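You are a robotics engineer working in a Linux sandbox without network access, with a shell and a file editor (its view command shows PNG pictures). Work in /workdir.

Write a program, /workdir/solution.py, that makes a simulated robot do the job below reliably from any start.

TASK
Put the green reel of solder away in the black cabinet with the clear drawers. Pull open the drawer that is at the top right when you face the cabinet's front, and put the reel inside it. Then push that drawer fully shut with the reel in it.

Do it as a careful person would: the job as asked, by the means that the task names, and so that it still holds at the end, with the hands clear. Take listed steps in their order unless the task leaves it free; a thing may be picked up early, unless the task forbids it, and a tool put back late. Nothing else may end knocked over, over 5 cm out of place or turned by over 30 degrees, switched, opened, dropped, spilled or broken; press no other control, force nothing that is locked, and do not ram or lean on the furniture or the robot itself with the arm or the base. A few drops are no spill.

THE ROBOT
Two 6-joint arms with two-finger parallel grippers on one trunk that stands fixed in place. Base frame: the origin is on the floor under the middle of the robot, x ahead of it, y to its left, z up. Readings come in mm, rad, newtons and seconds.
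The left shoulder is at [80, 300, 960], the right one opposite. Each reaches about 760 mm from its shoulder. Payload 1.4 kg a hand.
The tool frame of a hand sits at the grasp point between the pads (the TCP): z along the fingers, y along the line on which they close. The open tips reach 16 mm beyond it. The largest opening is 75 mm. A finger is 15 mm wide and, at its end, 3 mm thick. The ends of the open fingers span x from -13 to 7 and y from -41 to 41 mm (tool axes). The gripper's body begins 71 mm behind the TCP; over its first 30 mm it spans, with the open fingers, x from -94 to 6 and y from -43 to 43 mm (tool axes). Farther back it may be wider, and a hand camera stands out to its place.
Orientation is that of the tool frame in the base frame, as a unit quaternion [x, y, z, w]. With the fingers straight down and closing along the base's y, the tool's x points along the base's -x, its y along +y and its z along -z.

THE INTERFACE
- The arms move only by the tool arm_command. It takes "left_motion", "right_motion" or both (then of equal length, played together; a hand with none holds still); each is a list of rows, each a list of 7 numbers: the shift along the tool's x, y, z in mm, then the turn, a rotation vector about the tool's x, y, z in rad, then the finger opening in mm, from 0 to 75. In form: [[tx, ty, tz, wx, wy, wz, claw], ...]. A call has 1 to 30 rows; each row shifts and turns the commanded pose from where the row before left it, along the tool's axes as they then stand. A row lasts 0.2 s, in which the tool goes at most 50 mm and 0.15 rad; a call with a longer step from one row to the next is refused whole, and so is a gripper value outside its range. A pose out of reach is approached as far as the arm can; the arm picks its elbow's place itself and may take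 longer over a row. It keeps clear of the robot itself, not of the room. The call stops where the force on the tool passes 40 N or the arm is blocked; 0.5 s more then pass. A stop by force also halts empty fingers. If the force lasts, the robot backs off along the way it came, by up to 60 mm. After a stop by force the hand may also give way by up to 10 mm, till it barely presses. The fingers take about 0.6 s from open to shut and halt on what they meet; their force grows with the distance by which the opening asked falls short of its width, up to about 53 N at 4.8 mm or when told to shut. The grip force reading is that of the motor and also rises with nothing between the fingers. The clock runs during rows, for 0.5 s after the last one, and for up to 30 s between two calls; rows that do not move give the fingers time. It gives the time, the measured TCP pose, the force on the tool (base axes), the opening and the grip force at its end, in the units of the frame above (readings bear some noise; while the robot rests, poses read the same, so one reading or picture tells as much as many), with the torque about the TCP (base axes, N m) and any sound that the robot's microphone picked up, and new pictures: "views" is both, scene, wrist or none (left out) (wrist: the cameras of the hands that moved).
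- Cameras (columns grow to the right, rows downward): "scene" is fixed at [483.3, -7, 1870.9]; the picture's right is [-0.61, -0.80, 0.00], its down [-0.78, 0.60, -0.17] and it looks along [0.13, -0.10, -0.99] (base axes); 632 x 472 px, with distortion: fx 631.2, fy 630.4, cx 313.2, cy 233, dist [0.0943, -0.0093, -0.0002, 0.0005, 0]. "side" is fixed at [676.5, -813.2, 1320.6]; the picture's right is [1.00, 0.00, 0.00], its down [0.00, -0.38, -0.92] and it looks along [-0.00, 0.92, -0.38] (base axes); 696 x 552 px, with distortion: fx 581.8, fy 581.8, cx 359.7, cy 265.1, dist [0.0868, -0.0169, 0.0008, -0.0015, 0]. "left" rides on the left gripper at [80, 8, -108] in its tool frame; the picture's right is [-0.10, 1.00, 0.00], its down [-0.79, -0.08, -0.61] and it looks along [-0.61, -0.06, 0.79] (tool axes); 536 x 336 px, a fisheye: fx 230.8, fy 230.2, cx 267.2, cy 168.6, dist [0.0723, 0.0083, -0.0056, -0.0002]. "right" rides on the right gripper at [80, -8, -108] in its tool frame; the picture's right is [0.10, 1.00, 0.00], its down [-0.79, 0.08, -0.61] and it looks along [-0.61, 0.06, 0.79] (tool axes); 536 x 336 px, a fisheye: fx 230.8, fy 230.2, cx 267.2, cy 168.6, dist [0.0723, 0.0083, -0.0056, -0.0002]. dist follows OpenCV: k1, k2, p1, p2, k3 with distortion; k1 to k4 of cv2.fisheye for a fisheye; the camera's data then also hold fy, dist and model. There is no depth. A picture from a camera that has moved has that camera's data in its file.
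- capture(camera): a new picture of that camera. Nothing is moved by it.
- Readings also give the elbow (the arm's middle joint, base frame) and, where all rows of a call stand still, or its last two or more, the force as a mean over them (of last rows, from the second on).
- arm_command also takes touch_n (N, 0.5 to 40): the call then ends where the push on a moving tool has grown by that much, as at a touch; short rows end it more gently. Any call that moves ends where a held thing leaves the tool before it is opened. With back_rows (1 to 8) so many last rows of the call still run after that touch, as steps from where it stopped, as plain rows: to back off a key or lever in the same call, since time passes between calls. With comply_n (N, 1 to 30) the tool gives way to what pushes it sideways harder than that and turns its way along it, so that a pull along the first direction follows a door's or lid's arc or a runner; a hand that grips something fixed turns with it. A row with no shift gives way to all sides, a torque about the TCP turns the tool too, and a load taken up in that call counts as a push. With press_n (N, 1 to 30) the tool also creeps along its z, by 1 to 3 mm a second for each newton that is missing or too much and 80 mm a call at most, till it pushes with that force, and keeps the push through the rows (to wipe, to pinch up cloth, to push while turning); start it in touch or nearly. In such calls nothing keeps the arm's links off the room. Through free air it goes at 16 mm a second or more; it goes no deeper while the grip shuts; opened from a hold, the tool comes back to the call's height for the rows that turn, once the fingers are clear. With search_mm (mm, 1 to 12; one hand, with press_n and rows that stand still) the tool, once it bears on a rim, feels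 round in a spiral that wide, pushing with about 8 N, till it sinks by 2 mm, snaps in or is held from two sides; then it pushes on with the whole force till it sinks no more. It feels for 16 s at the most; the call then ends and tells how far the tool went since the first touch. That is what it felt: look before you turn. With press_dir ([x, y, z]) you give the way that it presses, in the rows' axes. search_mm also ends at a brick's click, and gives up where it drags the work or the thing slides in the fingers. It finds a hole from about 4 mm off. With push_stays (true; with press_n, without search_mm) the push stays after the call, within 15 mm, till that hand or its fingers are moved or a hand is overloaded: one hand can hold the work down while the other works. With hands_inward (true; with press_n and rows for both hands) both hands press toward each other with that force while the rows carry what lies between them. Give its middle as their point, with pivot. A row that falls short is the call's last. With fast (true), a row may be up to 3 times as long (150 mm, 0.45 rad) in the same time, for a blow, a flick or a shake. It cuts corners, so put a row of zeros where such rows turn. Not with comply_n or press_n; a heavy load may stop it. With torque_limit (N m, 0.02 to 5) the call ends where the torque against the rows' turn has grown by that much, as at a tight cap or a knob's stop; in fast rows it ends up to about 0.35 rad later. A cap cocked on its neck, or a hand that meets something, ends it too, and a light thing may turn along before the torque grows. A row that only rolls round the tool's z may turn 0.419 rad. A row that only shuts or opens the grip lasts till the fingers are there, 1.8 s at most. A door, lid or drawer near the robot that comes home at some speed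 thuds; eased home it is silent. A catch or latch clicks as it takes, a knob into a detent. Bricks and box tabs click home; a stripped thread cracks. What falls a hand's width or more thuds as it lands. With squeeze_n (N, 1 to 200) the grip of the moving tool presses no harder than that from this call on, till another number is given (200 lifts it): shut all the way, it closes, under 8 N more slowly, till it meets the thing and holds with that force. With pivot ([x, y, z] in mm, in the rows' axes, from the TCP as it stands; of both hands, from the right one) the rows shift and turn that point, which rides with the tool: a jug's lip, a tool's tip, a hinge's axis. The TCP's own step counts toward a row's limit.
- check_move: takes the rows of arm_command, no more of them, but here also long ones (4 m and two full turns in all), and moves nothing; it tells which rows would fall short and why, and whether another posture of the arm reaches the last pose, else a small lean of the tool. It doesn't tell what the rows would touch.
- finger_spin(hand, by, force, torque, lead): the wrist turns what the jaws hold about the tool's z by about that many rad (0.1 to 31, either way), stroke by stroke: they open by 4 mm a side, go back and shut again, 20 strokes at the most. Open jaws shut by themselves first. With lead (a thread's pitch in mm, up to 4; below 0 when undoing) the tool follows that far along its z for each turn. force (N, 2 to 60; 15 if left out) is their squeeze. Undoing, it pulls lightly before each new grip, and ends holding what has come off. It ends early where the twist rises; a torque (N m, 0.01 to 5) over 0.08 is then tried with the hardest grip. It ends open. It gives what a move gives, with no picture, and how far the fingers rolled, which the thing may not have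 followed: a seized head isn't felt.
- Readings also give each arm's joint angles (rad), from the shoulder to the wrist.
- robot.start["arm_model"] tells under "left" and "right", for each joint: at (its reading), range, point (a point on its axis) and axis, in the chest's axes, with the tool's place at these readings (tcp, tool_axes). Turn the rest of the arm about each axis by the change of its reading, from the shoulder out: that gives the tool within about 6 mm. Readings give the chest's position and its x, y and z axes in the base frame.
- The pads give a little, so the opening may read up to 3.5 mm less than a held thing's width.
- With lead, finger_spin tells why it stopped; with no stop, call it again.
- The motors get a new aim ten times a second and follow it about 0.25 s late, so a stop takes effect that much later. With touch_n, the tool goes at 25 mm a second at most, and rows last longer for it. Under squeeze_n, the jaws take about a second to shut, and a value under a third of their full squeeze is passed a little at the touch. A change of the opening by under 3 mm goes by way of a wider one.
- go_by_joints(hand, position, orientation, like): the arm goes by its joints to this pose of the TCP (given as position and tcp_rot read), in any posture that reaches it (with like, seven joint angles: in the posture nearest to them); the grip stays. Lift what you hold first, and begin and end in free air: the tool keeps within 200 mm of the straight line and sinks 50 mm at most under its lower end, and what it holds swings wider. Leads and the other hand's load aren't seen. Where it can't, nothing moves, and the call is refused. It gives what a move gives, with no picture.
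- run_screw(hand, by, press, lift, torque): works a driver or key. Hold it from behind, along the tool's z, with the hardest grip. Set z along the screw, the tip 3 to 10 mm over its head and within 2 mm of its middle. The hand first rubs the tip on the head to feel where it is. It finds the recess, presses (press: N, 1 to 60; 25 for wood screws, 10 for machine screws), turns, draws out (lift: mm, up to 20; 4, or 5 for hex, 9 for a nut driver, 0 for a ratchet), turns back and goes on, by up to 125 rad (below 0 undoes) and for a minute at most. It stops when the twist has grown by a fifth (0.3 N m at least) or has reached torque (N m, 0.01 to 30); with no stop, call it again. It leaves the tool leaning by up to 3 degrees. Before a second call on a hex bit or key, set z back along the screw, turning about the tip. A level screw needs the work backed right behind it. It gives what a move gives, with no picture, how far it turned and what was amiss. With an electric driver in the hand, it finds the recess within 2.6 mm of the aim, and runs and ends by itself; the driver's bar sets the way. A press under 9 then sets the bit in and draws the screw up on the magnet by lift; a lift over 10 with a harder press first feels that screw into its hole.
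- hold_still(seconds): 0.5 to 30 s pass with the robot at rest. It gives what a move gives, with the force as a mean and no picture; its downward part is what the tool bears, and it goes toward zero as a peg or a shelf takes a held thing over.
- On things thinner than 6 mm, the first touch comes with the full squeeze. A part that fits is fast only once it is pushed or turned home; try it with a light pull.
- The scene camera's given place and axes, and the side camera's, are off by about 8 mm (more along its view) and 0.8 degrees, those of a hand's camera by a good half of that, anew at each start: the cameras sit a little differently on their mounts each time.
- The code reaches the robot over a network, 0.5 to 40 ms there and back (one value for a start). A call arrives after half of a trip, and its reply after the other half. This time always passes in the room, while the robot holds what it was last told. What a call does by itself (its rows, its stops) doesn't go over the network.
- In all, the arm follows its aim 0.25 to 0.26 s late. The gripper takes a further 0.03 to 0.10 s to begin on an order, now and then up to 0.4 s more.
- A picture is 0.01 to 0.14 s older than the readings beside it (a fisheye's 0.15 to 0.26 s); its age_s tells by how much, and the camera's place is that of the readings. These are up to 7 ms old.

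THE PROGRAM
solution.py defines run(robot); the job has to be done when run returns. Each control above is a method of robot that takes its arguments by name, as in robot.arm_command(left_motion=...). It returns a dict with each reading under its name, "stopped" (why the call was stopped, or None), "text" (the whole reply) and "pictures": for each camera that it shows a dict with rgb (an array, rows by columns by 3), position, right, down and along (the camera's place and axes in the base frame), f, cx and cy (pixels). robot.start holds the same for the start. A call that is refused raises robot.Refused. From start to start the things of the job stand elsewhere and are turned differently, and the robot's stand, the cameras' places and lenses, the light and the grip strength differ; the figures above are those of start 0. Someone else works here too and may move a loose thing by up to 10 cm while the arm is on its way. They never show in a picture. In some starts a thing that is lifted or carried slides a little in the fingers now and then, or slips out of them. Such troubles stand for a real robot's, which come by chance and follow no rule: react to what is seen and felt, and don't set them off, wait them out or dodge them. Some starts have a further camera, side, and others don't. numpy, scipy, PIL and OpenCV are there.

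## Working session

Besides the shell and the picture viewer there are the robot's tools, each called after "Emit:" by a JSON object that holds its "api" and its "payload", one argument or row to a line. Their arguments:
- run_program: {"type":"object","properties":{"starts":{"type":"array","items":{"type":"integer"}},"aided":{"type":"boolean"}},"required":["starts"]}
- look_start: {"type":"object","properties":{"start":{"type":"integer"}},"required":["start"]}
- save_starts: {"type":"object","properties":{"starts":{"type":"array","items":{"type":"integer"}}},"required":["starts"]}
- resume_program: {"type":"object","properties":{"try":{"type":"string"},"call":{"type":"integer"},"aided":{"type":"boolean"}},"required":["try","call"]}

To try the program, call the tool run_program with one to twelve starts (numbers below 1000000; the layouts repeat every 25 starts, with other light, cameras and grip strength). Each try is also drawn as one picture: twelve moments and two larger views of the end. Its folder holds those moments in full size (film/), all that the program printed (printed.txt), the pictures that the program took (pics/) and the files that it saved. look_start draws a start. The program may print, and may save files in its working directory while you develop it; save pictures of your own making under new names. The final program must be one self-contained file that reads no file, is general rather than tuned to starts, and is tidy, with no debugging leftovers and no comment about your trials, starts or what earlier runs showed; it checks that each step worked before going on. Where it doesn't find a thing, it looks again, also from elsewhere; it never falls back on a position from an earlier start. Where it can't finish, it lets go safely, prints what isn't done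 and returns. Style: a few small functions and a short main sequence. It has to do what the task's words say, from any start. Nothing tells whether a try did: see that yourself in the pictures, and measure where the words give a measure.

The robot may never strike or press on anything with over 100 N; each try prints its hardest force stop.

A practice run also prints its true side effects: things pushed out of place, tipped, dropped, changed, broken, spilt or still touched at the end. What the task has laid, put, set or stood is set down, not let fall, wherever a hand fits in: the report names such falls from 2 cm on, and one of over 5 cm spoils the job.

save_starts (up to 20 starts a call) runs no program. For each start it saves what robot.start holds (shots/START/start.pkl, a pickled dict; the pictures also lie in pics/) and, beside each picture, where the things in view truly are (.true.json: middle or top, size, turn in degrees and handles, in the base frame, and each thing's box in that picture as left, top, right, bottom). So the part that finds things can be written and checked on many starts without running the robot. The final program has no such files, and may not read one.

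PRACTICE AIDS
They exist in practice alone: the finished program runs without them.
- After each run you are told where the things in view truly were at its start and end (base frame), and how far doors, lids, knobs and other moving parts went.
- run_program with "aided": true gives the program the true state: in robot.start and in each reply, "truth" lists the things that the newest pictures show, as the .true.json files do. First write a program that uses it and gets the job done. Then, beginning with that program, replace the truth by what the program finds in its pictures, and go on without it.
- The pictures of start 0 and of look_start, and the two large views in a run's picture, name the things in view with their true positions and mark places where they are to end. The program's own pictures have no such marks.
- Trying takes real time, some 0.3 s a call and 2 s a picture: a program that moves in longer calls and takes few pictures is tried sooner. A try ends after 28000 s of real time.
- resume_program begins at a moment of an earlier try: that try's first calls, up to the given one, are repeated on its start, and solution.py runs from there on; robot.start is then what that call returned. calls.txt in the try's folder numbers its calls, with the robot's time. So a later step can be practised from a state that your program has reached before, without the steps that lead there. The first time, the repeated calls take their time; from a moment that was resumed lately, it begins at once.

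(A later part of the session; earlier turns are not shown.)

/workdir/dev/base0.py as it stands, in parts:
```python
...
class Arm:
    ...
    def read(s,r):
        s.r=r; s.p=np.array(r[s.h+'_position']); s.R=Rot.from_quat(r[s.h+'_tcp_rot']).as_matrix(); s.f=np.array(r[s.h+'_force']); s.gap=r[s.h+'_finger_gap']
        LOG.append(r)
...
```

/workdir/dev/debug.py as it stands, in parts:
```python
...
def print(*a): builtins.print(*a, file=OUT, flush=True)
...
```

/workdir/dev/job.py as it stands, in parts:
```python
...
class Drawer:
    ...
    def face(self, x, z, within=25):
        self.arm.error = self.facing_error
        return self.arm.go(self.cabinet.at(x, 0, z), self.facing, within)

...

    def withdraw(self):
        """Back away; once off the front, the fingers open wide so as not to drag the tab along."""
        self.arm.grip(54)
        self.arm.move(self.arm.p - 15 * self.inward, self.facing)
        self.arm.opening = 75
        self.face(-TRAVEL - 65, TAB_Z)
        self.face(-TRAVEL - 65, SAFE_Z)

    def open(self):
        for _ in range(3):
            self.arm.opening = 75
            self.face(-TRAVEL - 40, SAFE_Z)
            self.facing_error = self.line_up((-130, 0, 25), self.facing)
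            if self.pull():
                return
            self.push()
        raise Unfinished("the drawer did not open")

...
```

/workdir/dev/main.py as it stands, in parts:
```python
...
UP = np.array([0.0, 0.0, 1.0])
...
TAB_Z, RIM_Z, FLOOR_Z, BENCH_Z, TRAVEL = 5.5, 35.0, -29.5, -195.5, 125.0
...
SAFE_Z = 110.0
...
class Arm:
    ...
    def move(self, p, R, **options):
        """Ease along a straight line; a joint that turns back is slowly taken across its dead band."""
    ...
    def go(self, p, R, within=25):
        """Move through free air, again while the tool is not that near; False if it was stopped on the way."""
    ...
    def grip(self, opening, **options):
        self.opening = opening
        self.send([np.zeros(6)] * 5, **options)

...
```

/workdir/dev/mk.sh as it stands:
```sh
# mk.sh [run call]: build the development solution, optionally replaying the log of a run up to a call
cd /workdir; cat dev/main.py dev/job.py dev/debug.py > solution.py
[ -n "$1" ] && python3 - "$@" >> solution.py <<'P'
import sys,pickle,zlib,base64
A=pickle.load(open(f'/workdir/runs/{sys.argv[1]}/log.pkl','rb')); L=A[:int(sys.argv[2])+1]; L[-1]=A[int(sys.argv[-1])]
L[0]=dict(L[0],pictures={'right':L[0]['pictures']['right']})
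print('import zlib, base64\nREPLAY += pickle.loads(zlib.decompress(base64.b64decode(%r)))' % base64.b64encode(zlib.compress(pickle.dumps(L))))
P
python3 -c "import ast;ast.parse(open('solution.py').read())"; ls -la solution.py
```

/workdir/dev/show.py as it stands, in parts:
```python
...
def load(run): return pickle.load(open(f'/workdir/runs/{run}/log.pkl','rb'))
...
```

```bash
cd /workdir; cat > dev/a49.py <<'E'
import pickle,glob,re,sys,numpy as np
from scipy.spatial.transform import Rotation
np.set_printoptions(precision=0,suppress=True,linewidth=200)
def tr(r,n): return next((t for t in r.get('truth',[]) or [] if t['name']==n),None)
first=int(sys.argv[1]) if len(sys.argv)>1 else 20
for f in sorted(glob.glob('/workdir/runs/*/log.pkl')):
    n=f.split('/')[-2]
    if int(n[:3])<first: continue
    try: L=pickle.load(open(f,'rb'))
    except Exception: continue
    t=tr(L[0],'top right small parts cabinet drawer')
    if not t: continue
    yaw=np.arctan2(-t['axis'][1],-t['axis'][0]); A=Rotation.from_rotvec([0,0,yaw]).as_matrix(); O=np.array(t['handles'][0])+A@[10,0,-5.5]
    last=None; lasti=0; moved=False
    for i,r in enumerate(L):
        b=tr(r,'parts bin')
        if not b: continue
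        if last is not None and np.linalg.norm(np.subtract(b['centre'],last))>0.9:
            prev=[x for x in L[:i] if 'right_position' in x and x.get('call')!='capture'][-1]; cur=[x for x in L[:i+1] if 'right_position' in x and x.get('call')!='capture'][-1]
            R=Rotation.from_quat(cur['right_tcp_rot']).as_matrix(); moved=True
            print(n,f'{lasti}->{i}','bin',np.subtract(b['centre'],last)@A,'hand',(np.array(prev['right_position'])-O)@A,'->',(np.array(cur['right_position'])-O)@A,'tilt',round(np.degrees(np.arccos(-R[2,2]))),'gap',cur['right_finger_gap'])
        last=b['centre']; lasti=i
    if not moved and first>20: print(n,'bin untouched')
E
python3 dev/a49.py
```

```text
022_start13 86->92 bin [-3.  0.  0.] hand [ 5. -5. -1.] -> [-172.  -11.  -17.] tilt 86 gap 43.9
022_start36 35->36 bin [0. 1. 0.] hand [-137. -117. -147.] -> [-126. -102. -168.] tilt 47 gap 69.5
023_start10 48->49 bin [-1.  1.  0.] hand [ -83.  -77. -125.] -> [ -79.  -52. -145.] tilt 57 gap 70.0
023_start14 59->66 bin [-1.  0.  0.] hand [-23.   2.  27.] -> [-191.   -6.   -3.] tilt 89 gap 75.1
023_start36 35->36 bin [0. 1. 0.] hand [-138. -115. -148.] -> [-125. -103. -167.] tilt 46 gap 69.9
026_start24 94->95 bin [0. 1. 0.] hand [-111. -105. -152.] -> [ -91.  -85. -175.] tilt 54 gap 70.2
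027_start13 34->38 bin [-48.  23.   0.] hand [ -48.  -43. -161.] -> [-105.  -88. -195.] tilt 57 gap 0.0
032_start13 57->68 bin [-2.  0.  0.] hand [ -37.  -91. -151.] -> [ -60. -130. -178.] tilt 55 gap 70.1
033_start13 57->66 bin [-12.   0.   0.] hand [-340. -325.   93.] -> [-190. -147.   87.] tilt 69 gap 69.8
040_start24 62->63 bin [-3.  1.  0.] hand [ -64.  -36. -141.] -> [ -92. -103. -140.] tilt 72 gap 69.4
041_start18 72->85 bin [-2.  0.  0.] hand [ -48. -144. -100.] -> [ -43. -108. -117.] tilt 60 gap 69.5
041_start18 140->175 bin [-7.  5.  0.] hand [-134. -225.   86.] -> [-132. -224.  -49.] tilt 59 gap 69.8
043_start18 58->60 bin [-12.   0.   0.] hand [ -39.  -65. -131.] -> [ -61. -126. -160.] tilt 56 gap 67.8
046_start1 7->8 bin [6. 5. 0.] hand [-227. -118.  -49.] -> [-154. -122.  -80.] tilt 65 gap 69.7
046_start1 8->9 bin [0. 1. 0.] hand [-154. -122.  -80.] -> [-154. -122.  -82.] tilt 65 gap 69.5
046_start1 11->12 bin [ 1. 30.  0.] hand [-154. -122.  -83.] -> [-160. -120. -152.] tilt 54 gap 69.6
046_start1 12->13 bin [1. 1. 0.] hand [-160. -120. -152.] -> [-135. -116. -111.] tilt 61 gap 69.6
046_start1 43->44 bin [6. 3. 0.] hand [-218. -108.  -38.] -> [-164. -107.  -60.] tilt 76 gap 69.7
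046_start1 47->48 bin [6. 5. 0.] hand [-164. -107.  -65.] -> [-170. -125. -152.] tilt 63 gap 69.9
046_start1 48->49 bin [0. 6. 0.] hand [-170. -125. -152.] -> [-161. -116. -133.] tilt 64 gap 70.1
046_start1 49->50 bin [0. 1. 0.] hand [-161. -116. -133.] -> [-146. -113. -105.] tilt 71 gap 70.1
046_start1 58->59 bin [2. 3. 0.] hand [-231. -118.  -35.] -> [-178. -118.  -73.] tilt 75 gap 69.8
046_start1 93->94 bin [39.  9.  0.] hand [-229.  -94.  -66.] -> [-165.  -88.  -68.] tilt 75 gap 0.1
046_start1 94->95 bin [1. 0. 0.] hand [-165.  -88.  -68.] -> [-162.  -87.  -59.] tilt 78 gap 0.1
046_start1 95->96 bin [-8. -4.  0.] hand [-162.  -87.  -59.] -> [-234.  -90.  -79.] tilt 66 gap 0.1
046_start1 97->98 bin [44. 11.  0.] hand [-234.  -90.  -79.] -> [-174.  -89.  -79.] tilt 73 gap 0.1
046_start1 98->99 bin [ 0. -1.  0.] hand [-174.  -89.  -79.] -> [-172.  -91.  -69.] tilt 75 gap 0.1
046_start1 99->100 bin [-2. -1.  0.] hand [-172.  -91.  -69.] -> [-235.  -88.  -91.] tilt 63 gap 0.1
046_start1 101->102 bin [  1. -15.   0.] hand [-235.  -88.  -91.] -> [-211. -111. -101.] tilt 66 gap 0.3
046_start1 102->103 bin [ 18. -66.   1.] hand [-211. -111. -101.] -> [-146. -162. -124.] tilt 72 gap 0.0
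046_start1 104->105 bin [ 1.  3. -1.] hand [-146. -157. -126.] -> [-154. -163. -118.] tilt 74 gap 0.1
046_start1 105->106 bin [ 1. -3.  0.] hand [-154. -163. -118.] -> [-151. -166. -116.] tilt 75 gap 0.0
046_start1 106->107 bin [1. 0. 0.] hand [-151. -166. -116.] -> [-159. -165. -130.] tilt 72 gap 0.0
046_start1 108->109 bin [ 1. -2.  0.] hand [-156. -164. -123.] -> [-150. -148.  -96.] tilt 61 gap 0.0
046_start1 109->110 bin [ 1. -1.  0.] hand [-150. -148.  -96.] -> [-148. -157.  -58.] tilt 69 gap 0.0
046_start1 112->113 bin [ 15. -27.   0.] hand [-217.  -97.  -75.] -> [-167. -143.  -66.] tilt 74 gap 0.0
046_start1 114->115 bin [ 0. -1.  0.] hand [-167. -140.  -68.] -> [-171. -144.  -59.] tilt 77 gap 0.0
046_start1 117->118 bin [ 12. -16.   0.] hand [-160. -131.  -68.] -> [-138. -165.  -63.] tilt 70 gap 0.0
046_start1 120->121 bin [5. 1. 0.] hand [-124. -132.  -63.] -> [ -74. -156.  -54.] tilt 74 gap 0.0
046_start1 123->124 bin [ 1. -4.  0.] hand [ -76. -160.  -41.] -> [  -9. -137. -100.] tilt 74 gap 0.0
046_start1 124->125 bin [-2.  0.  0.] hand [  -9. -137. -100.] -> [ -10. -139.  -87.] tilt 77 gap 0.0
046_start1 125->126 bin [-3. -2.  0.] hand [ -10. -139.  -87.] -> [ -15. -140.  -97.] tilt 73 gap 0.0
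046_start1 127->128 bin [3. 3. 0.] hand [ -13. -147. -106.] -> [   1. -127.  -90.] tilt 75 gap 0.0
046_start1 128->129 bin [-1. -1.  0.] hand [   1. -127.  -90.] -> [   4. -120.  -48.] tilt 68 gap 0.0
046_start1 135->136 bin [ 12. -50.   1.] hand [-105. -130.  -68.] -> [  33. -220.  -64.] tilt 87 gap 0.0
046_start1 136->137 bin [ 0. -1. -1.] hand [  33. -220.  -64.] -> [  31. -227.  -57.] tilt 89 gap 0.0
046_start1 137->138 bin [ 0. -1.  0.] hand [  31. -227.  -57.] -> [  31. -230.  -50.] tilt 91 gap 0.0
046_start1 138->139 bin [-10.   2.   0.] hand [  31. -230.  -50.] -> [  15. -234.  -56.] tilt 90 gap 0.0
051_start0 15->16 bin [0. 2. 0.] hand [-103. -130. -107.] -> [-106.  -43. -105.] tilt 82 gap 70.1
051_start0 77->78 bin [-5.  0.  0.] hand [-113.  -46. -105.] -> [ -81. -124.  -96.] tilt 83 gap 69.5
051_start1 15->16 bin [0. 6. 0.] hand [-104. -119. -115.] -> [ -86.  -42. -121.] tilt 81 gap 69.8
051_start1 164->173 bin [-5.  2.  0.] hand [-152. -197.  102.] -> [-153. -198.  -32.] tilt 84 gap 69.8
051_start21 16->17 bin [0. 1. 0.] hand [ -56.  -41. -126.] -> [ -58.  -41. -114.] tilt 80 gap 70.3
054_start2022 75->84 bin [-6. -0.  0.] hand [-30.   1.  -7.] -> [-189.   -6.    0.] tilt 91 gap 74.9
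```

```bash
cd /workdir; cp dev/job.py dev/job_052.py; python3 - <<'E'
j=open('dev/job.py').read()
old=j[j.index("    def withdraw(self):"):j.index("    def open(self):")]
new='''    def withdraw(self):
        """Back off with the fingers well clear of the tab, rising so that the lower one passes over the bin."""
        arm, start = self.arm, self.arm.p
        arm.grip(54)
        arm.move(start - 15 * self.inward + 6 * UP, self.facing)
        arm.opening = 62
        arm.go(start - 48 * self.inward + 16 * UP, self.facing, within=10)
        self.face(-TRAVEL - 65, SAFE_Z)

'''
open('dev/job.py','w').write(j.replace(old,new))
E
sh dev/mk.sh
```

```text
-rw-r--r-- 1 agent agent 40252 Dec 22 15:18 solution.py
```

Emit:
{"api": "run_program", "payload": {
  "starts": [2022,14,36,113],
  "aided": true
}}

```text
start 2022: the program ran to its end; ended at 219 s after 76 calls; force stops 0; side effects: none; picture: runs/056_start2022/film.png
truly, at the start (base frame, mm): top right small parts cabinet drawer middle [769.0, -165.0, 925.0], slid to 0.0 (shut 0.0, open 125.0); solder reel middle [554.0, -115.0, 754.0], turned 125.0 degrees; top right small parts cabinet drawer inside top [770.0, -166.0, 906.0], turned -135.0 degrees; used adapter board middle [403.0, 304.0, 744.0], turned -135.0 degrees; insulating tape middle [590.0, 244.0, 749.0], turned -135.0 degrees; pencil middle [580.0, 481.0, 744.0], turned -135.0 degrees; parts bin middle [559.0, 78.0, 802.0], turned -135.0 degrees; box of wood screws middle [668.0, -251.0, 766.0], turned -51.0 degrees; steel parts dish middle [721.0, 269.0, 761.0], turned -135.0 degrees; used adapter board middle [608.0, 49.0, 748.0], turned -149.0 degrees; used adapter board middle [607.0, 1.0, 748.0], turned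 -127.0 degrees; middle right small parts cabinet drawer middle [769.0, -165.0, 848.0], slid to 0.0 (shut 0.0, open 125.0); bottom right small parts cabinet drawer middle [769.0, -165.0, 770.0], slid to 0.0 (shut 0.0, open 125.0); tester's TEST key middle [800.0, 412.0, 764.0], slid to -0.0 (shut 0.0, open 2.0); pliers middle [803.0, 156.0, 748.0], turned -126.0 degrees
truly, at the end (base frame, mm): top right small parts cabinet drawer middle [769.0, -165.0, 925.0], slid to -0.0 (shut 0.0, open 125.0); solder reel middle [762.0, -162.0, 920.0], turned 123.0 degrees; top right small parts cabinet drawer inside top [770.0, -166.0, 906.0], turned -135.0 degrees; used adapter board middle [403.0, 304.0, 744.0], turned -135.0 degrees; insulating tape middle [590.0, 244.0, 749.0], turned -135.0 degrees; pencil middle [580.0, 481.0, 744.0], turned -135.0 degrees; parts bin middle [559.0, 78.0, 802.0], turned -135.0 degrees; steel parts dish middle [721.0, 269.0, 761.0], turned -135.0 degrees; used adapter board middle [608.0, 49.0, 748.0], turned -149.0 degrees; box of wood screws middle [668.0, -251.0, 766.0], turned -51.0 degrees; used adapter board middle [607.0, 1.0, 748.0], turned -127.0 degrees; tester's TEST key middle [800.0, 412.0, 764.0], slid to -0.0 (shut 0.0, open 2.0); middle right small parts cabinet drawer middle [769.0, -165.0, 848.0], slid to 0.0 (shut 0.0, open 125.0); pliers middle [803.0, 156.0, 748.0], turned -126.0 degrees
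truly, parts that move: top right small parts cabinet drawer slides from 0 (shut) to 125 (open) mm: 0 at the start, 0 to 124.8 on the way, -0 at the end; middle right small parts cabinet drawer slides from 0 (shut) to 125 (open) mm: 0 at the start, 0 to 0 on the way, 0 at the end; bottom right small parts cabinet drawer slides from 0 (shut) to 125 (open) mm: 0 at the start, 0 to 0 on the way, 0 at the end; tester's TEST key slides from 0 (shut) to 2 (open) mm: -0 at the start, -0 to -0 on the way, -0 at the end; top third small parts cabinet drawer slides from 0 (shut) to 125 (open) mm: 0 at the start, 0 to 0 on the way, 0 at the end; middle third small parts cabinet drawer slides from 0 (shut) to 125 (open) mm: 0 at the start, 0 to 0 on the way, 0 at the end; top second small parts cabinet drawer slides from 0 (shut) to 125 (open) mm: 0 at the start, 0 to 0 on the way, 0 at the end; bottom third small parts cabinet drawer slides from 0 (shut) to 125 (open) mm: 0 at the start, 0 to 0 on the way, 0 at the end

start 14: the program ran to its end; ended at 233 s after 81 calls; force stops 1, the hardest at 40 N; side effects: none; picture: runs/056_start14/film.png
truly, at the start (base frame, mm): top right small parts cabinet drawer middle [860.0, -73.0, 925.0], slid to 0.0 (shut 0.0, open 125.0); solder reel middle [680.0, -193.0, 754.0], turned 86.0 degrees; top right small parts cabinet drawer inside top [862.0, -73.0, 906.0], turned -90.0 degrees; tester's TEST key middle [474.0, 357.0, 764.0], slid to -0.0 (shut 0.0, open 2.0); cell tester's contact clip middle [465.0, 383.0, 770.0], turned to -0.0 degrees (shut 0.0, open 100.0); cell tester middle [495.0, 380.0, 754.0], turned -96.0 degrees; pencil middle [270.0, 250.0, 744.0], turned -90.0 degrees; steel parts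 dish middle [520.0, 200.0, 761.0], turned -90.0 degrees; rechargeable cell middle [488.0, 475.0, 742.0], turned -66.0 degrees; rechargeable cell middle [529.0, 448.0, 742.0], turned -116.0 degrees; insulating tape middle [445.0, 90.0, 749.0], turned -90.0 degrees; small circuit board middle [450.0, 520.0, 744.0], turned -83.0 degrees; cross screwdriver middle [660.0, 330.0, 755.0], turned -6.0 degrees; cell charger's contact clip middle [600.0, 475.0, 770.0], turned to -0.0 degrees (shut 0.0, open 100.0); small circuit board middle [542.0, 518.0, 744.0], turned -89.0 degrees; pliers middle [658.0, 178.0, 748.0], turned -81.0 degrees
truly, at the end (base frame, mm): top right small parts cabinet drawer middle [860.0, -73.0, 925.0], slid to -0.0 (shut 0.0, open 125.0); solder reel middle [832.0, -68.0, 920.0], turned 16.0 degrees; tester's TEST key middle [474.0, 357.0, 764.0], slid to -0.0 (shut 0.0, open 2.0); cell tester's contact clip middle [465.0, 383.0, 770.0], turned to -0.0 degrees (shut 0.0, open 100.0); cell tester middle [495.0, 380.0, 754.0], turned -96.0 degrees; pencil middle [270.0, 250.0, 744.0], turned -90.0 degrees; steel parts dish middle [520.0, 200.0, 761.0], turned -90.0 degrees; rechargeable cell middle [488.0, 475.0, 742.0], turned -66.0 degrees; rechargeable cell middle [529.0, 448.0, 742.0], turned -116.0 degrees; insulating tape middle [445.0, 90.0, 749.0], turned -90.0 degrees; small circuit board middle [450.0, 520.0, 744.0], turned -83.0 degrees; cross screwdriver middle [660.0, 330.0, 755.0], turned -6.0 degrees; cell charger's contact clip middle [600.0, 475.0, 770.0], turned to -0.0 degrees (shut 0.0, open 100.0); small circuit board middle [542.0, 518.0, 744.0], turned -89.0 degrees; pliers middle [658.0, 178.0, 748.0], turned -81.0 degrees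; cell charger middle [641.0, 475.0, 757.0], turned -90.0 degrees
truly, parts that move: top right small parts cabinet drawer slides from 0 (shut) to 125 (open) mm: 0 at the start, 0 to 124.8 on the way, -0 at the end; tester's TEST key slides from 0 (shut) to 2 (open) mm: -0 at the start, -0 to -0 on the way, -0 at the end; cell tester's contact clip turns from 0 (shut) to 100 (open) degrees: -0 at the start, -0 to -0 on the way, -0 at the end; cell charger's contact clip turns from 0 (shut) to 100 (open) degrees: -0 at the start, -0 to -0 on the way, -0 at the end; top third small parts cabinet drawer slides from 0 (shut) to 125 (open) mm: 0 at the start, 0 to 0 on the way, 0 at the end; middle right small parts cabinet drawer slides from 0 (shut) to 125 (open) mm: 0 at the start, 0 to 0 on the way, 0 at the end; middle third small parts cabinet drawer slides from 0 (shut) to 125 (open) mm: 0 at the start, 0 to 0 on the way, 0 at the end; bottom right small parts cabinet drawer slides from 0 (shut) to 125 (open) mm: 0 at the start, 0 to 0 on the way, 0 at the end

start 36: the program ran to its end; ended at 207 s after 71 calls; force stops 0; side effects: none; picture: runs/056_start36/film.png
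truly, at the start (base frame, mm): top right small parts cabinet drawer middle [860.0, -173.0, 925.0], slid to 0.0 (shut 0.0, open 125.0); solder reel middle [660.0, -277.0, 754.0], turned -45.0 degrees; top right small parts cabinet drawer inside top [862.0, -173.0, 906.0], turned -90.0 degrees; cell tester's contact clip middle [465.0, 283.0, 770.0], turned to -0.0 degrees (shut 0.0, open 100.0); tester's TEST key middle [474.0, 257.0, 764.0], slid to -0.0 (shut 0.0, open 2.0); cell tester middle [495.0, 280.0, 754.0], turned -96.0 degrees; rechargeable cell middle [488.0, 375.0, 742.0], turned -66.0 degrees; small circuit board middle [450.0, 420.0, 744.0], turned -83.0 degrees; rechargeable cell middle [529.0, 348.0, 742.0], turned -116.0 degrees; small circuit board middle [542.0, 418.0, 744.0], turned -89.0 degrees; parts bin middle [540.0, -150.0, 802.0], turned -90.0 degrees; pencil middle [270.0, 150.0, 744.0], turned -90.0 degrees; cell charger's contact clip middle [600.0, 375.0, 770.0], turned to -0.0 degrees (shut 0.0, open 100.0); steel parts dish middle [520.0, 100.0, 761.0], turned -90.0 degrees; used adapter board middle [270.0, -100.0, 744.0], turned -90.0 degrees; cell charger middle [641.0, 375.0, 757.0], turned -90.0 degrees
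truly, at the end (base frame, mm): top right small parts cabinet drawer middle [860.0, -173.0, 925.0], slid to -0.0 (shut 0.0, open 125.0); solder reel middle [842.0, -160.0, 920.0], turned -101.0 degrees; top right small parts cabinet drawer inside top [862.0, -173.0, 906.0], turned -90.0 degrees; cell tester's contact clip middle [465.0, 283.0, 770.0], turned to -0.0 degrees (shut 0.0, open 100.0); tester's TEST key middle [474.0, 257.0, 764.0], slid to -0.0 (shut 0.0, open 2.0); cell tester middle [495.0, 280.0, 754.0], turned -96.0 degrees; rechargeable cell middle [488.0, 375.0, 742.0], turned -66.0 degrees; small circuit board middle [450.0, 420.0, 744.0], turned -83.0 degrees; rechargeable cell middle [529.0, 348.0, 742.0], turned -116.0 degrees; small circuit board middle [542.0, 418.0, 744.0], turned -89.0 degrees; pencil middle [270.0, 150.0, 744.0], turned -90.0 degrees; cell charger's contact clip middle [600.0, 375.0, 770.0], turned to -0.0 degrees (shut 0.0, open 100.0); steel parts dish middle [520.0, 100.0, 761.0], turned -90.0 degrees; cell charger middle [641.0, 375.0, 757.0], turned -90.0 degrees; cross screwdriver middle [660.0, 230.0, 755.0], turned -6.0 degrees; reflow plate's knob middle [645.0, 482.0, 765.0], turned to 0.0 degrees (shut 0.0, open 120.0)
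truly, parts that move: top right small parts cabinet drawer slides from 0 (shut) to 125 (open) mm: 0 at the start, 0 to 124.8 on the way, -0 at the end; cell tester's contact clip turns from 0 (shut) to 100 (open) degrees: -0 at the start, -0 to -0 on the way, -0 at the end; tester's TEST key slides from 0 (shut) to 2 (open) mm: -0 at the start, -0 to -0 on the way, -0 at the end; cell charger's contact clip turns from 0 (shut) to 100 (open) degrees: -0 at the start, -0 to -0 on the way, -0 at the end; reflow plate's knob turns from 0 (shut) to 120 (open) degrees: 0 at the start, 0 to 0 on the way, 0 at the end; top third small parts cabinet drawer slides from 0 (shut) to 125 (open) mm: 0 at the start, 0 to 0 on the way, 0 at the end; middle right small parts cabinet drawer slides from 0 (shut) to 125 (open) mm: 0 at the start, 0 to 0 on the way, 0 at the end; middle third small parts cabinet drawer slides from 0 (shut) to 125 (open) mm: 0 at the start, 0 to 0 on the way, 0 at the end

start 113: the program ran to its end; ended at 206 s after 72 calls; force stops 0; side effects: none; picture: runs/056_start113/film.png
truly, at the start (base frame, mm): top right small parts cabinet drawer middle [860.0, -73.0, 925.0], slid to 0.0 (shut 0.0, open 125.0); solder reel middle [669.0, -181.0, 754.0], turned 168.0 degrees; top right small parts cabinet drawer inside top [862.0, -73.0, 906.0], turned -90.0 degrees; tester's TEST key middle [474.0, 357.0, 764.0], slid to -0.0 (shut 0.0, open 2.0); cell tester's contact clip middle [465.0, 383.0, 770.0], turned to -0.0 degrees (shut 0.0, open 100.0); cell tester middle [495.0, 380.0, 754.0], turned -96.0 degrees; pencil middle [270.0, 250.0, 744.0], turned -90.0 degrees; steel parts dish middle [520.0, 200.0, 761.0], turned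 -90.0 degrees; rechargeable cell middle [488.0, 475.0, 742.0], turned -66.0 degrees; rechargeable cell middle [529.0, 448.0, 742.0], turned -116.0 degrees; insulating tape middle [445.0, 90.0, 749.0], turned -90.0 degrees; small circuit board middle [450.0, 520.0, 744.0], turned -83.0 degrees; cross screwdriver middle [660.0, 330.0, 755.0], turned -6.0 degrees; cell charger's contact clip middle [600.0, 475.0, 770.0], turned to -0.0 degrees (shut 0.0, open 100.0); small circuit board middle [542.0, 518.0, 744.0], turned -89.0 degrees; pliers middle [658.0, 178.0, 748.0], turned -81.0 degrees
truly, at the end (base frame, mm): top right small parts cabinet drawer middle [860.0, -73.0, 925.0], slid to -0.0 (shut 0.0, open 125.0); solder reel middle [844.0, -73.0, 920.0], turned 128.0 degrees; tester's TEST key middle [474.0, 357.0, 764.0], slid to -0.0 (shut 0.0, open 2.0); cell tester's contact clip middle [465.0, 383.0, 770.0], turned to -0.0 degrees (shut 0.0, open 100.0); cell tester middle [495.0, 380.0, 754.0], turned -96.0 degrees; pencil middle [270.0, 250.0, 744.0], turned -90.0 degrees; steel parts dish middle [520.0, 200.0, 761.0], turned -90.0 degrees; rechargeable cell middle [488.0, 475.0, 742.0], turned -66.0 degrees; rechargeable cell middle [529.0, 448.0, 742.0], turned -116.0 degrees; insulating tape middle [445.0, 90.0, 749.0], turned -90.0 degrees; small circuit board middle [450.0, 520.0, 744.0], turned -83.0 degrees; cross screwdriver middle [660.0, 330.0, 755.0], turned -6.0 degrees; cell charger's contact clip middle [600.0, 475.0, 770.0], turned to -0.0 degrees (shut 0.0, open 100.0); small circuit board middle [542.0, 518.0, 744.0], turned -89.0 degrees; pliers middle [658.0, 178.0, 748.0], turned -81.0 degrees; cell charger middle [641.0, 475.0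, 757.0], turned -90.0 degrees
truly, parts that move: top right small parts cabinet drawer slides from 0 (shut) to 125 (open) mm: 0 at the start, 0 to 124.8 on the way, -0 at the end; tester's TEST key slides from 0 (shut) to 2 (open) mm: -0 at the start, -0 to -0 on the way, -0 at the end; cell tester's contact clip turns from 0 (shut) to 100 (open) degrees: -0 at the start, -0 to -0 on the way, -0 at the end; cell charger's contact clip turns from 0 (shut) to 100 (open) degrees: -0 at the start, -0 to -0 on the way, -0 at the end; top third small parts cabinet drawer slides from 0 (shut) to 125 (open) mm: 0 at the start, 0 to 0 on the way, 0 at the end; middle right small parts cabinet drawer slides from 0 (shut) to 125 (open) mm: 0 at the start, 0 to 0 on the way, 0 at the end; middle third small parts cabinet drawer slides from 0 (shut) to 125 (open) mm: 0 at the start, 0 to 0 on the way, 0 at the end; bottom right small parts cabinet drawer slides from 0 (shut) to 125 (open) mm: 0 at the start, 0 to 0 on the way, 0 at the end
```

```bash
cd /workdir; cat dev/main.py dev/job.py > solution.py; python3 dev/a49.py 56; python3 - <<'E'
import pickle,glob,numpy as np
from scipy.spatial.transform import Rotation
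np.set_printoptions(precision=0,suppress=True,linewidth=200)
def tr(r,n): return next((t for t in r.get('truth',[]) or [] if t['name']==n),None)
for f in sorted(glob.glob('/workdir/runs/056*/log.pkl')):
    L=pickle.load(open(f,'rb')); t=tr(L[0],'top right small parts cabinet drawer')
    Ax=Rotation.from_rotvec([0,0,np.arctan2(-t['axis'][1],-t['axis'][0])]).as_matrix()
    A=[r for r in L if r.get('call')=='arm_command']
    for i,r in enumerate(A):
        m=r['kw'].get('right_motion')
        if m and m[0][6]==54 and len(m)==5:
            P=np.array([a['right_position'] for a in A[i-1:i+5]])
            print(f.split('/')[-2],'pull' if A[i-1]['right_finger_gap']<10 else 'push',*((P[1:]-P[0])@Ax),[(tr(a,'top right small parts cabinet drawer') or {}).get('now') for a in A[i-1:i+5]])
E
grep -hE 'LAID|FELT.*array|STICKS|PUSHED |PULLED' runs/056*/out.txt | cut -c1-150; grep -h 'force' runs/056_start14/out.txt | cut -c1-300
```

```text
056_start113 bin untouched
056_start14 bin untouched
056_start2022 bin untouched
056_start36 bin untouched
056_start113 pull [-1.  0. -1.] [-15.  -2.   4.] [-48.  -2.  17.] [-48.  -2. 104.] [-211. -328.   87.] [124.8, 124.8, 124.8, 124.8, 124.8, 124.8]
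056_start113 push [-0.  0.  4.] [-14.   0.  -6.] [-46.  -5.  16.] [-176.   -3.  103.] [-340. -330.   89.] [-0.0, -0.0, -0.0, -0.0, -0.0, -0.0]
056_start14 pull [-1.  1. -2.] [-16.  -2.   5.] [-46.  -2.  16.] [-47.  -3. 105.] [-211. -347.  102.] [124.8, 124.4, 124.4, 124.4, 124.4, 124.4]
056_start14 push [-0.  0.  1.] [-13.   0.  -2.] [-48.  -4.  16.] [-172.   -5.  106.] [-333. -347.  100.] [-0.0, -0.0, -0.0, -0.0, -0.0, -0.0]
056_start2022 pull [-1.  0.  0.] [-14.  -0.   2.] [-48.  -2.  14.] [-47.  -8.  97.] [ 141. -399.   87.] [124.8, 124.2, 124.2, 124.2, 124.2, 124.2]
056_start2022 push [-0.  0.  0.] [-11.  -2.   1.] [-49.  -1.  17.] [-174.  -11.  106.] [  13. -404.  101.] [-0.0, -0.0, -0.0, -0.0, -0.0, -0.0]
056_start36 pull [0. 0. 0.] [-15.  -3.   4.] [-48.  -0.  17.] [-46.  -2. 105.] [-213. -238.   91.] [124.8, 124.4, 124.4, 124.4, 124.4, 124.4]
056_start36 push [-1. -0.  1.] [-14.   1.  -1.] [-47.  -4.  16.] [-173.   -3.  105.] [-337. -239.   89.] [-0.0, -0.0, -0.0, -0.0, -0.0, -0.0]
PULLED True touch [-15.6  -0.3   6.9]
FELT True [-62.    4.4  35.6] [ 4.3 69.6] e41 (array([-67. ,   1. ,  18.5]), 14)
LAID True
PUSHED True
STICKS False
PULLED True touch [-19.2   1.3   6.1]
FELT True [-65.7   6.2  33.3] [ 3.9 62.8] e40 (array([-70. ,   3. ,  15.5]), 12)
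LAID True
PUSHED True
STICKS False
PULLED True touch [-15.8   4.6   4.3]
FELT True [-58.1   8.2  13. ] [40.3 60.7] e47 (array([-54.5,  13.4,   4.5]), 18)
LAID True
PUSHED True
STICKS False
PULLED True touch [-18.7   2.8   6.7]
FELT True [-62.5   4.5  32.4] [ 3.3 57.4] e38 (array([-72. ,   0. ,  13.5]), 2)
LAID True
PUSHED True
STICKS False
 t47.1 p [764.8 -54.7 942.2] [22. 90.] e58 miss [-1.7 -0.   0.5] lag [0. 0. 0. 0. 0. 0.] f [ 0.  0. -0.] gap 43.6 | -0.0 ([680, -193, 754], 0) stopped in row 9 (right hand): the force on the tool changed by as much as was asked; the commanded pose now lies on the row's line, as far along as the tool
 t212.2 p [764.9 -53.9 944.2] [21. 91.] e57 miss [-5.9  1.6  0.7] lag [0. 0. 0. 0. 0. 0.] f [-2. -0.  0.] gap 44.6 | -0.0 ([832, -68, 920], 0) stopped in row 9 (right hand): the force on the tool passed its limit at 40 N (the readings are from after the stop); the commanded pose is now the measured 
```

```bash
cd /workdir; cat dev/main.py dev/job.py > solution.py; cp solution.py dev/final_057.py; awk 'length>120' solution.py; grep -nE 'open\(|pickle|truth|print\(' solution.py
```

```text
546:    def open(self):
785:        drawer.open()
798:        print("Done: the reel is in the top right drawer, and the drawer is shut.")
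801:        print(f"Not done: {reason}.")
```

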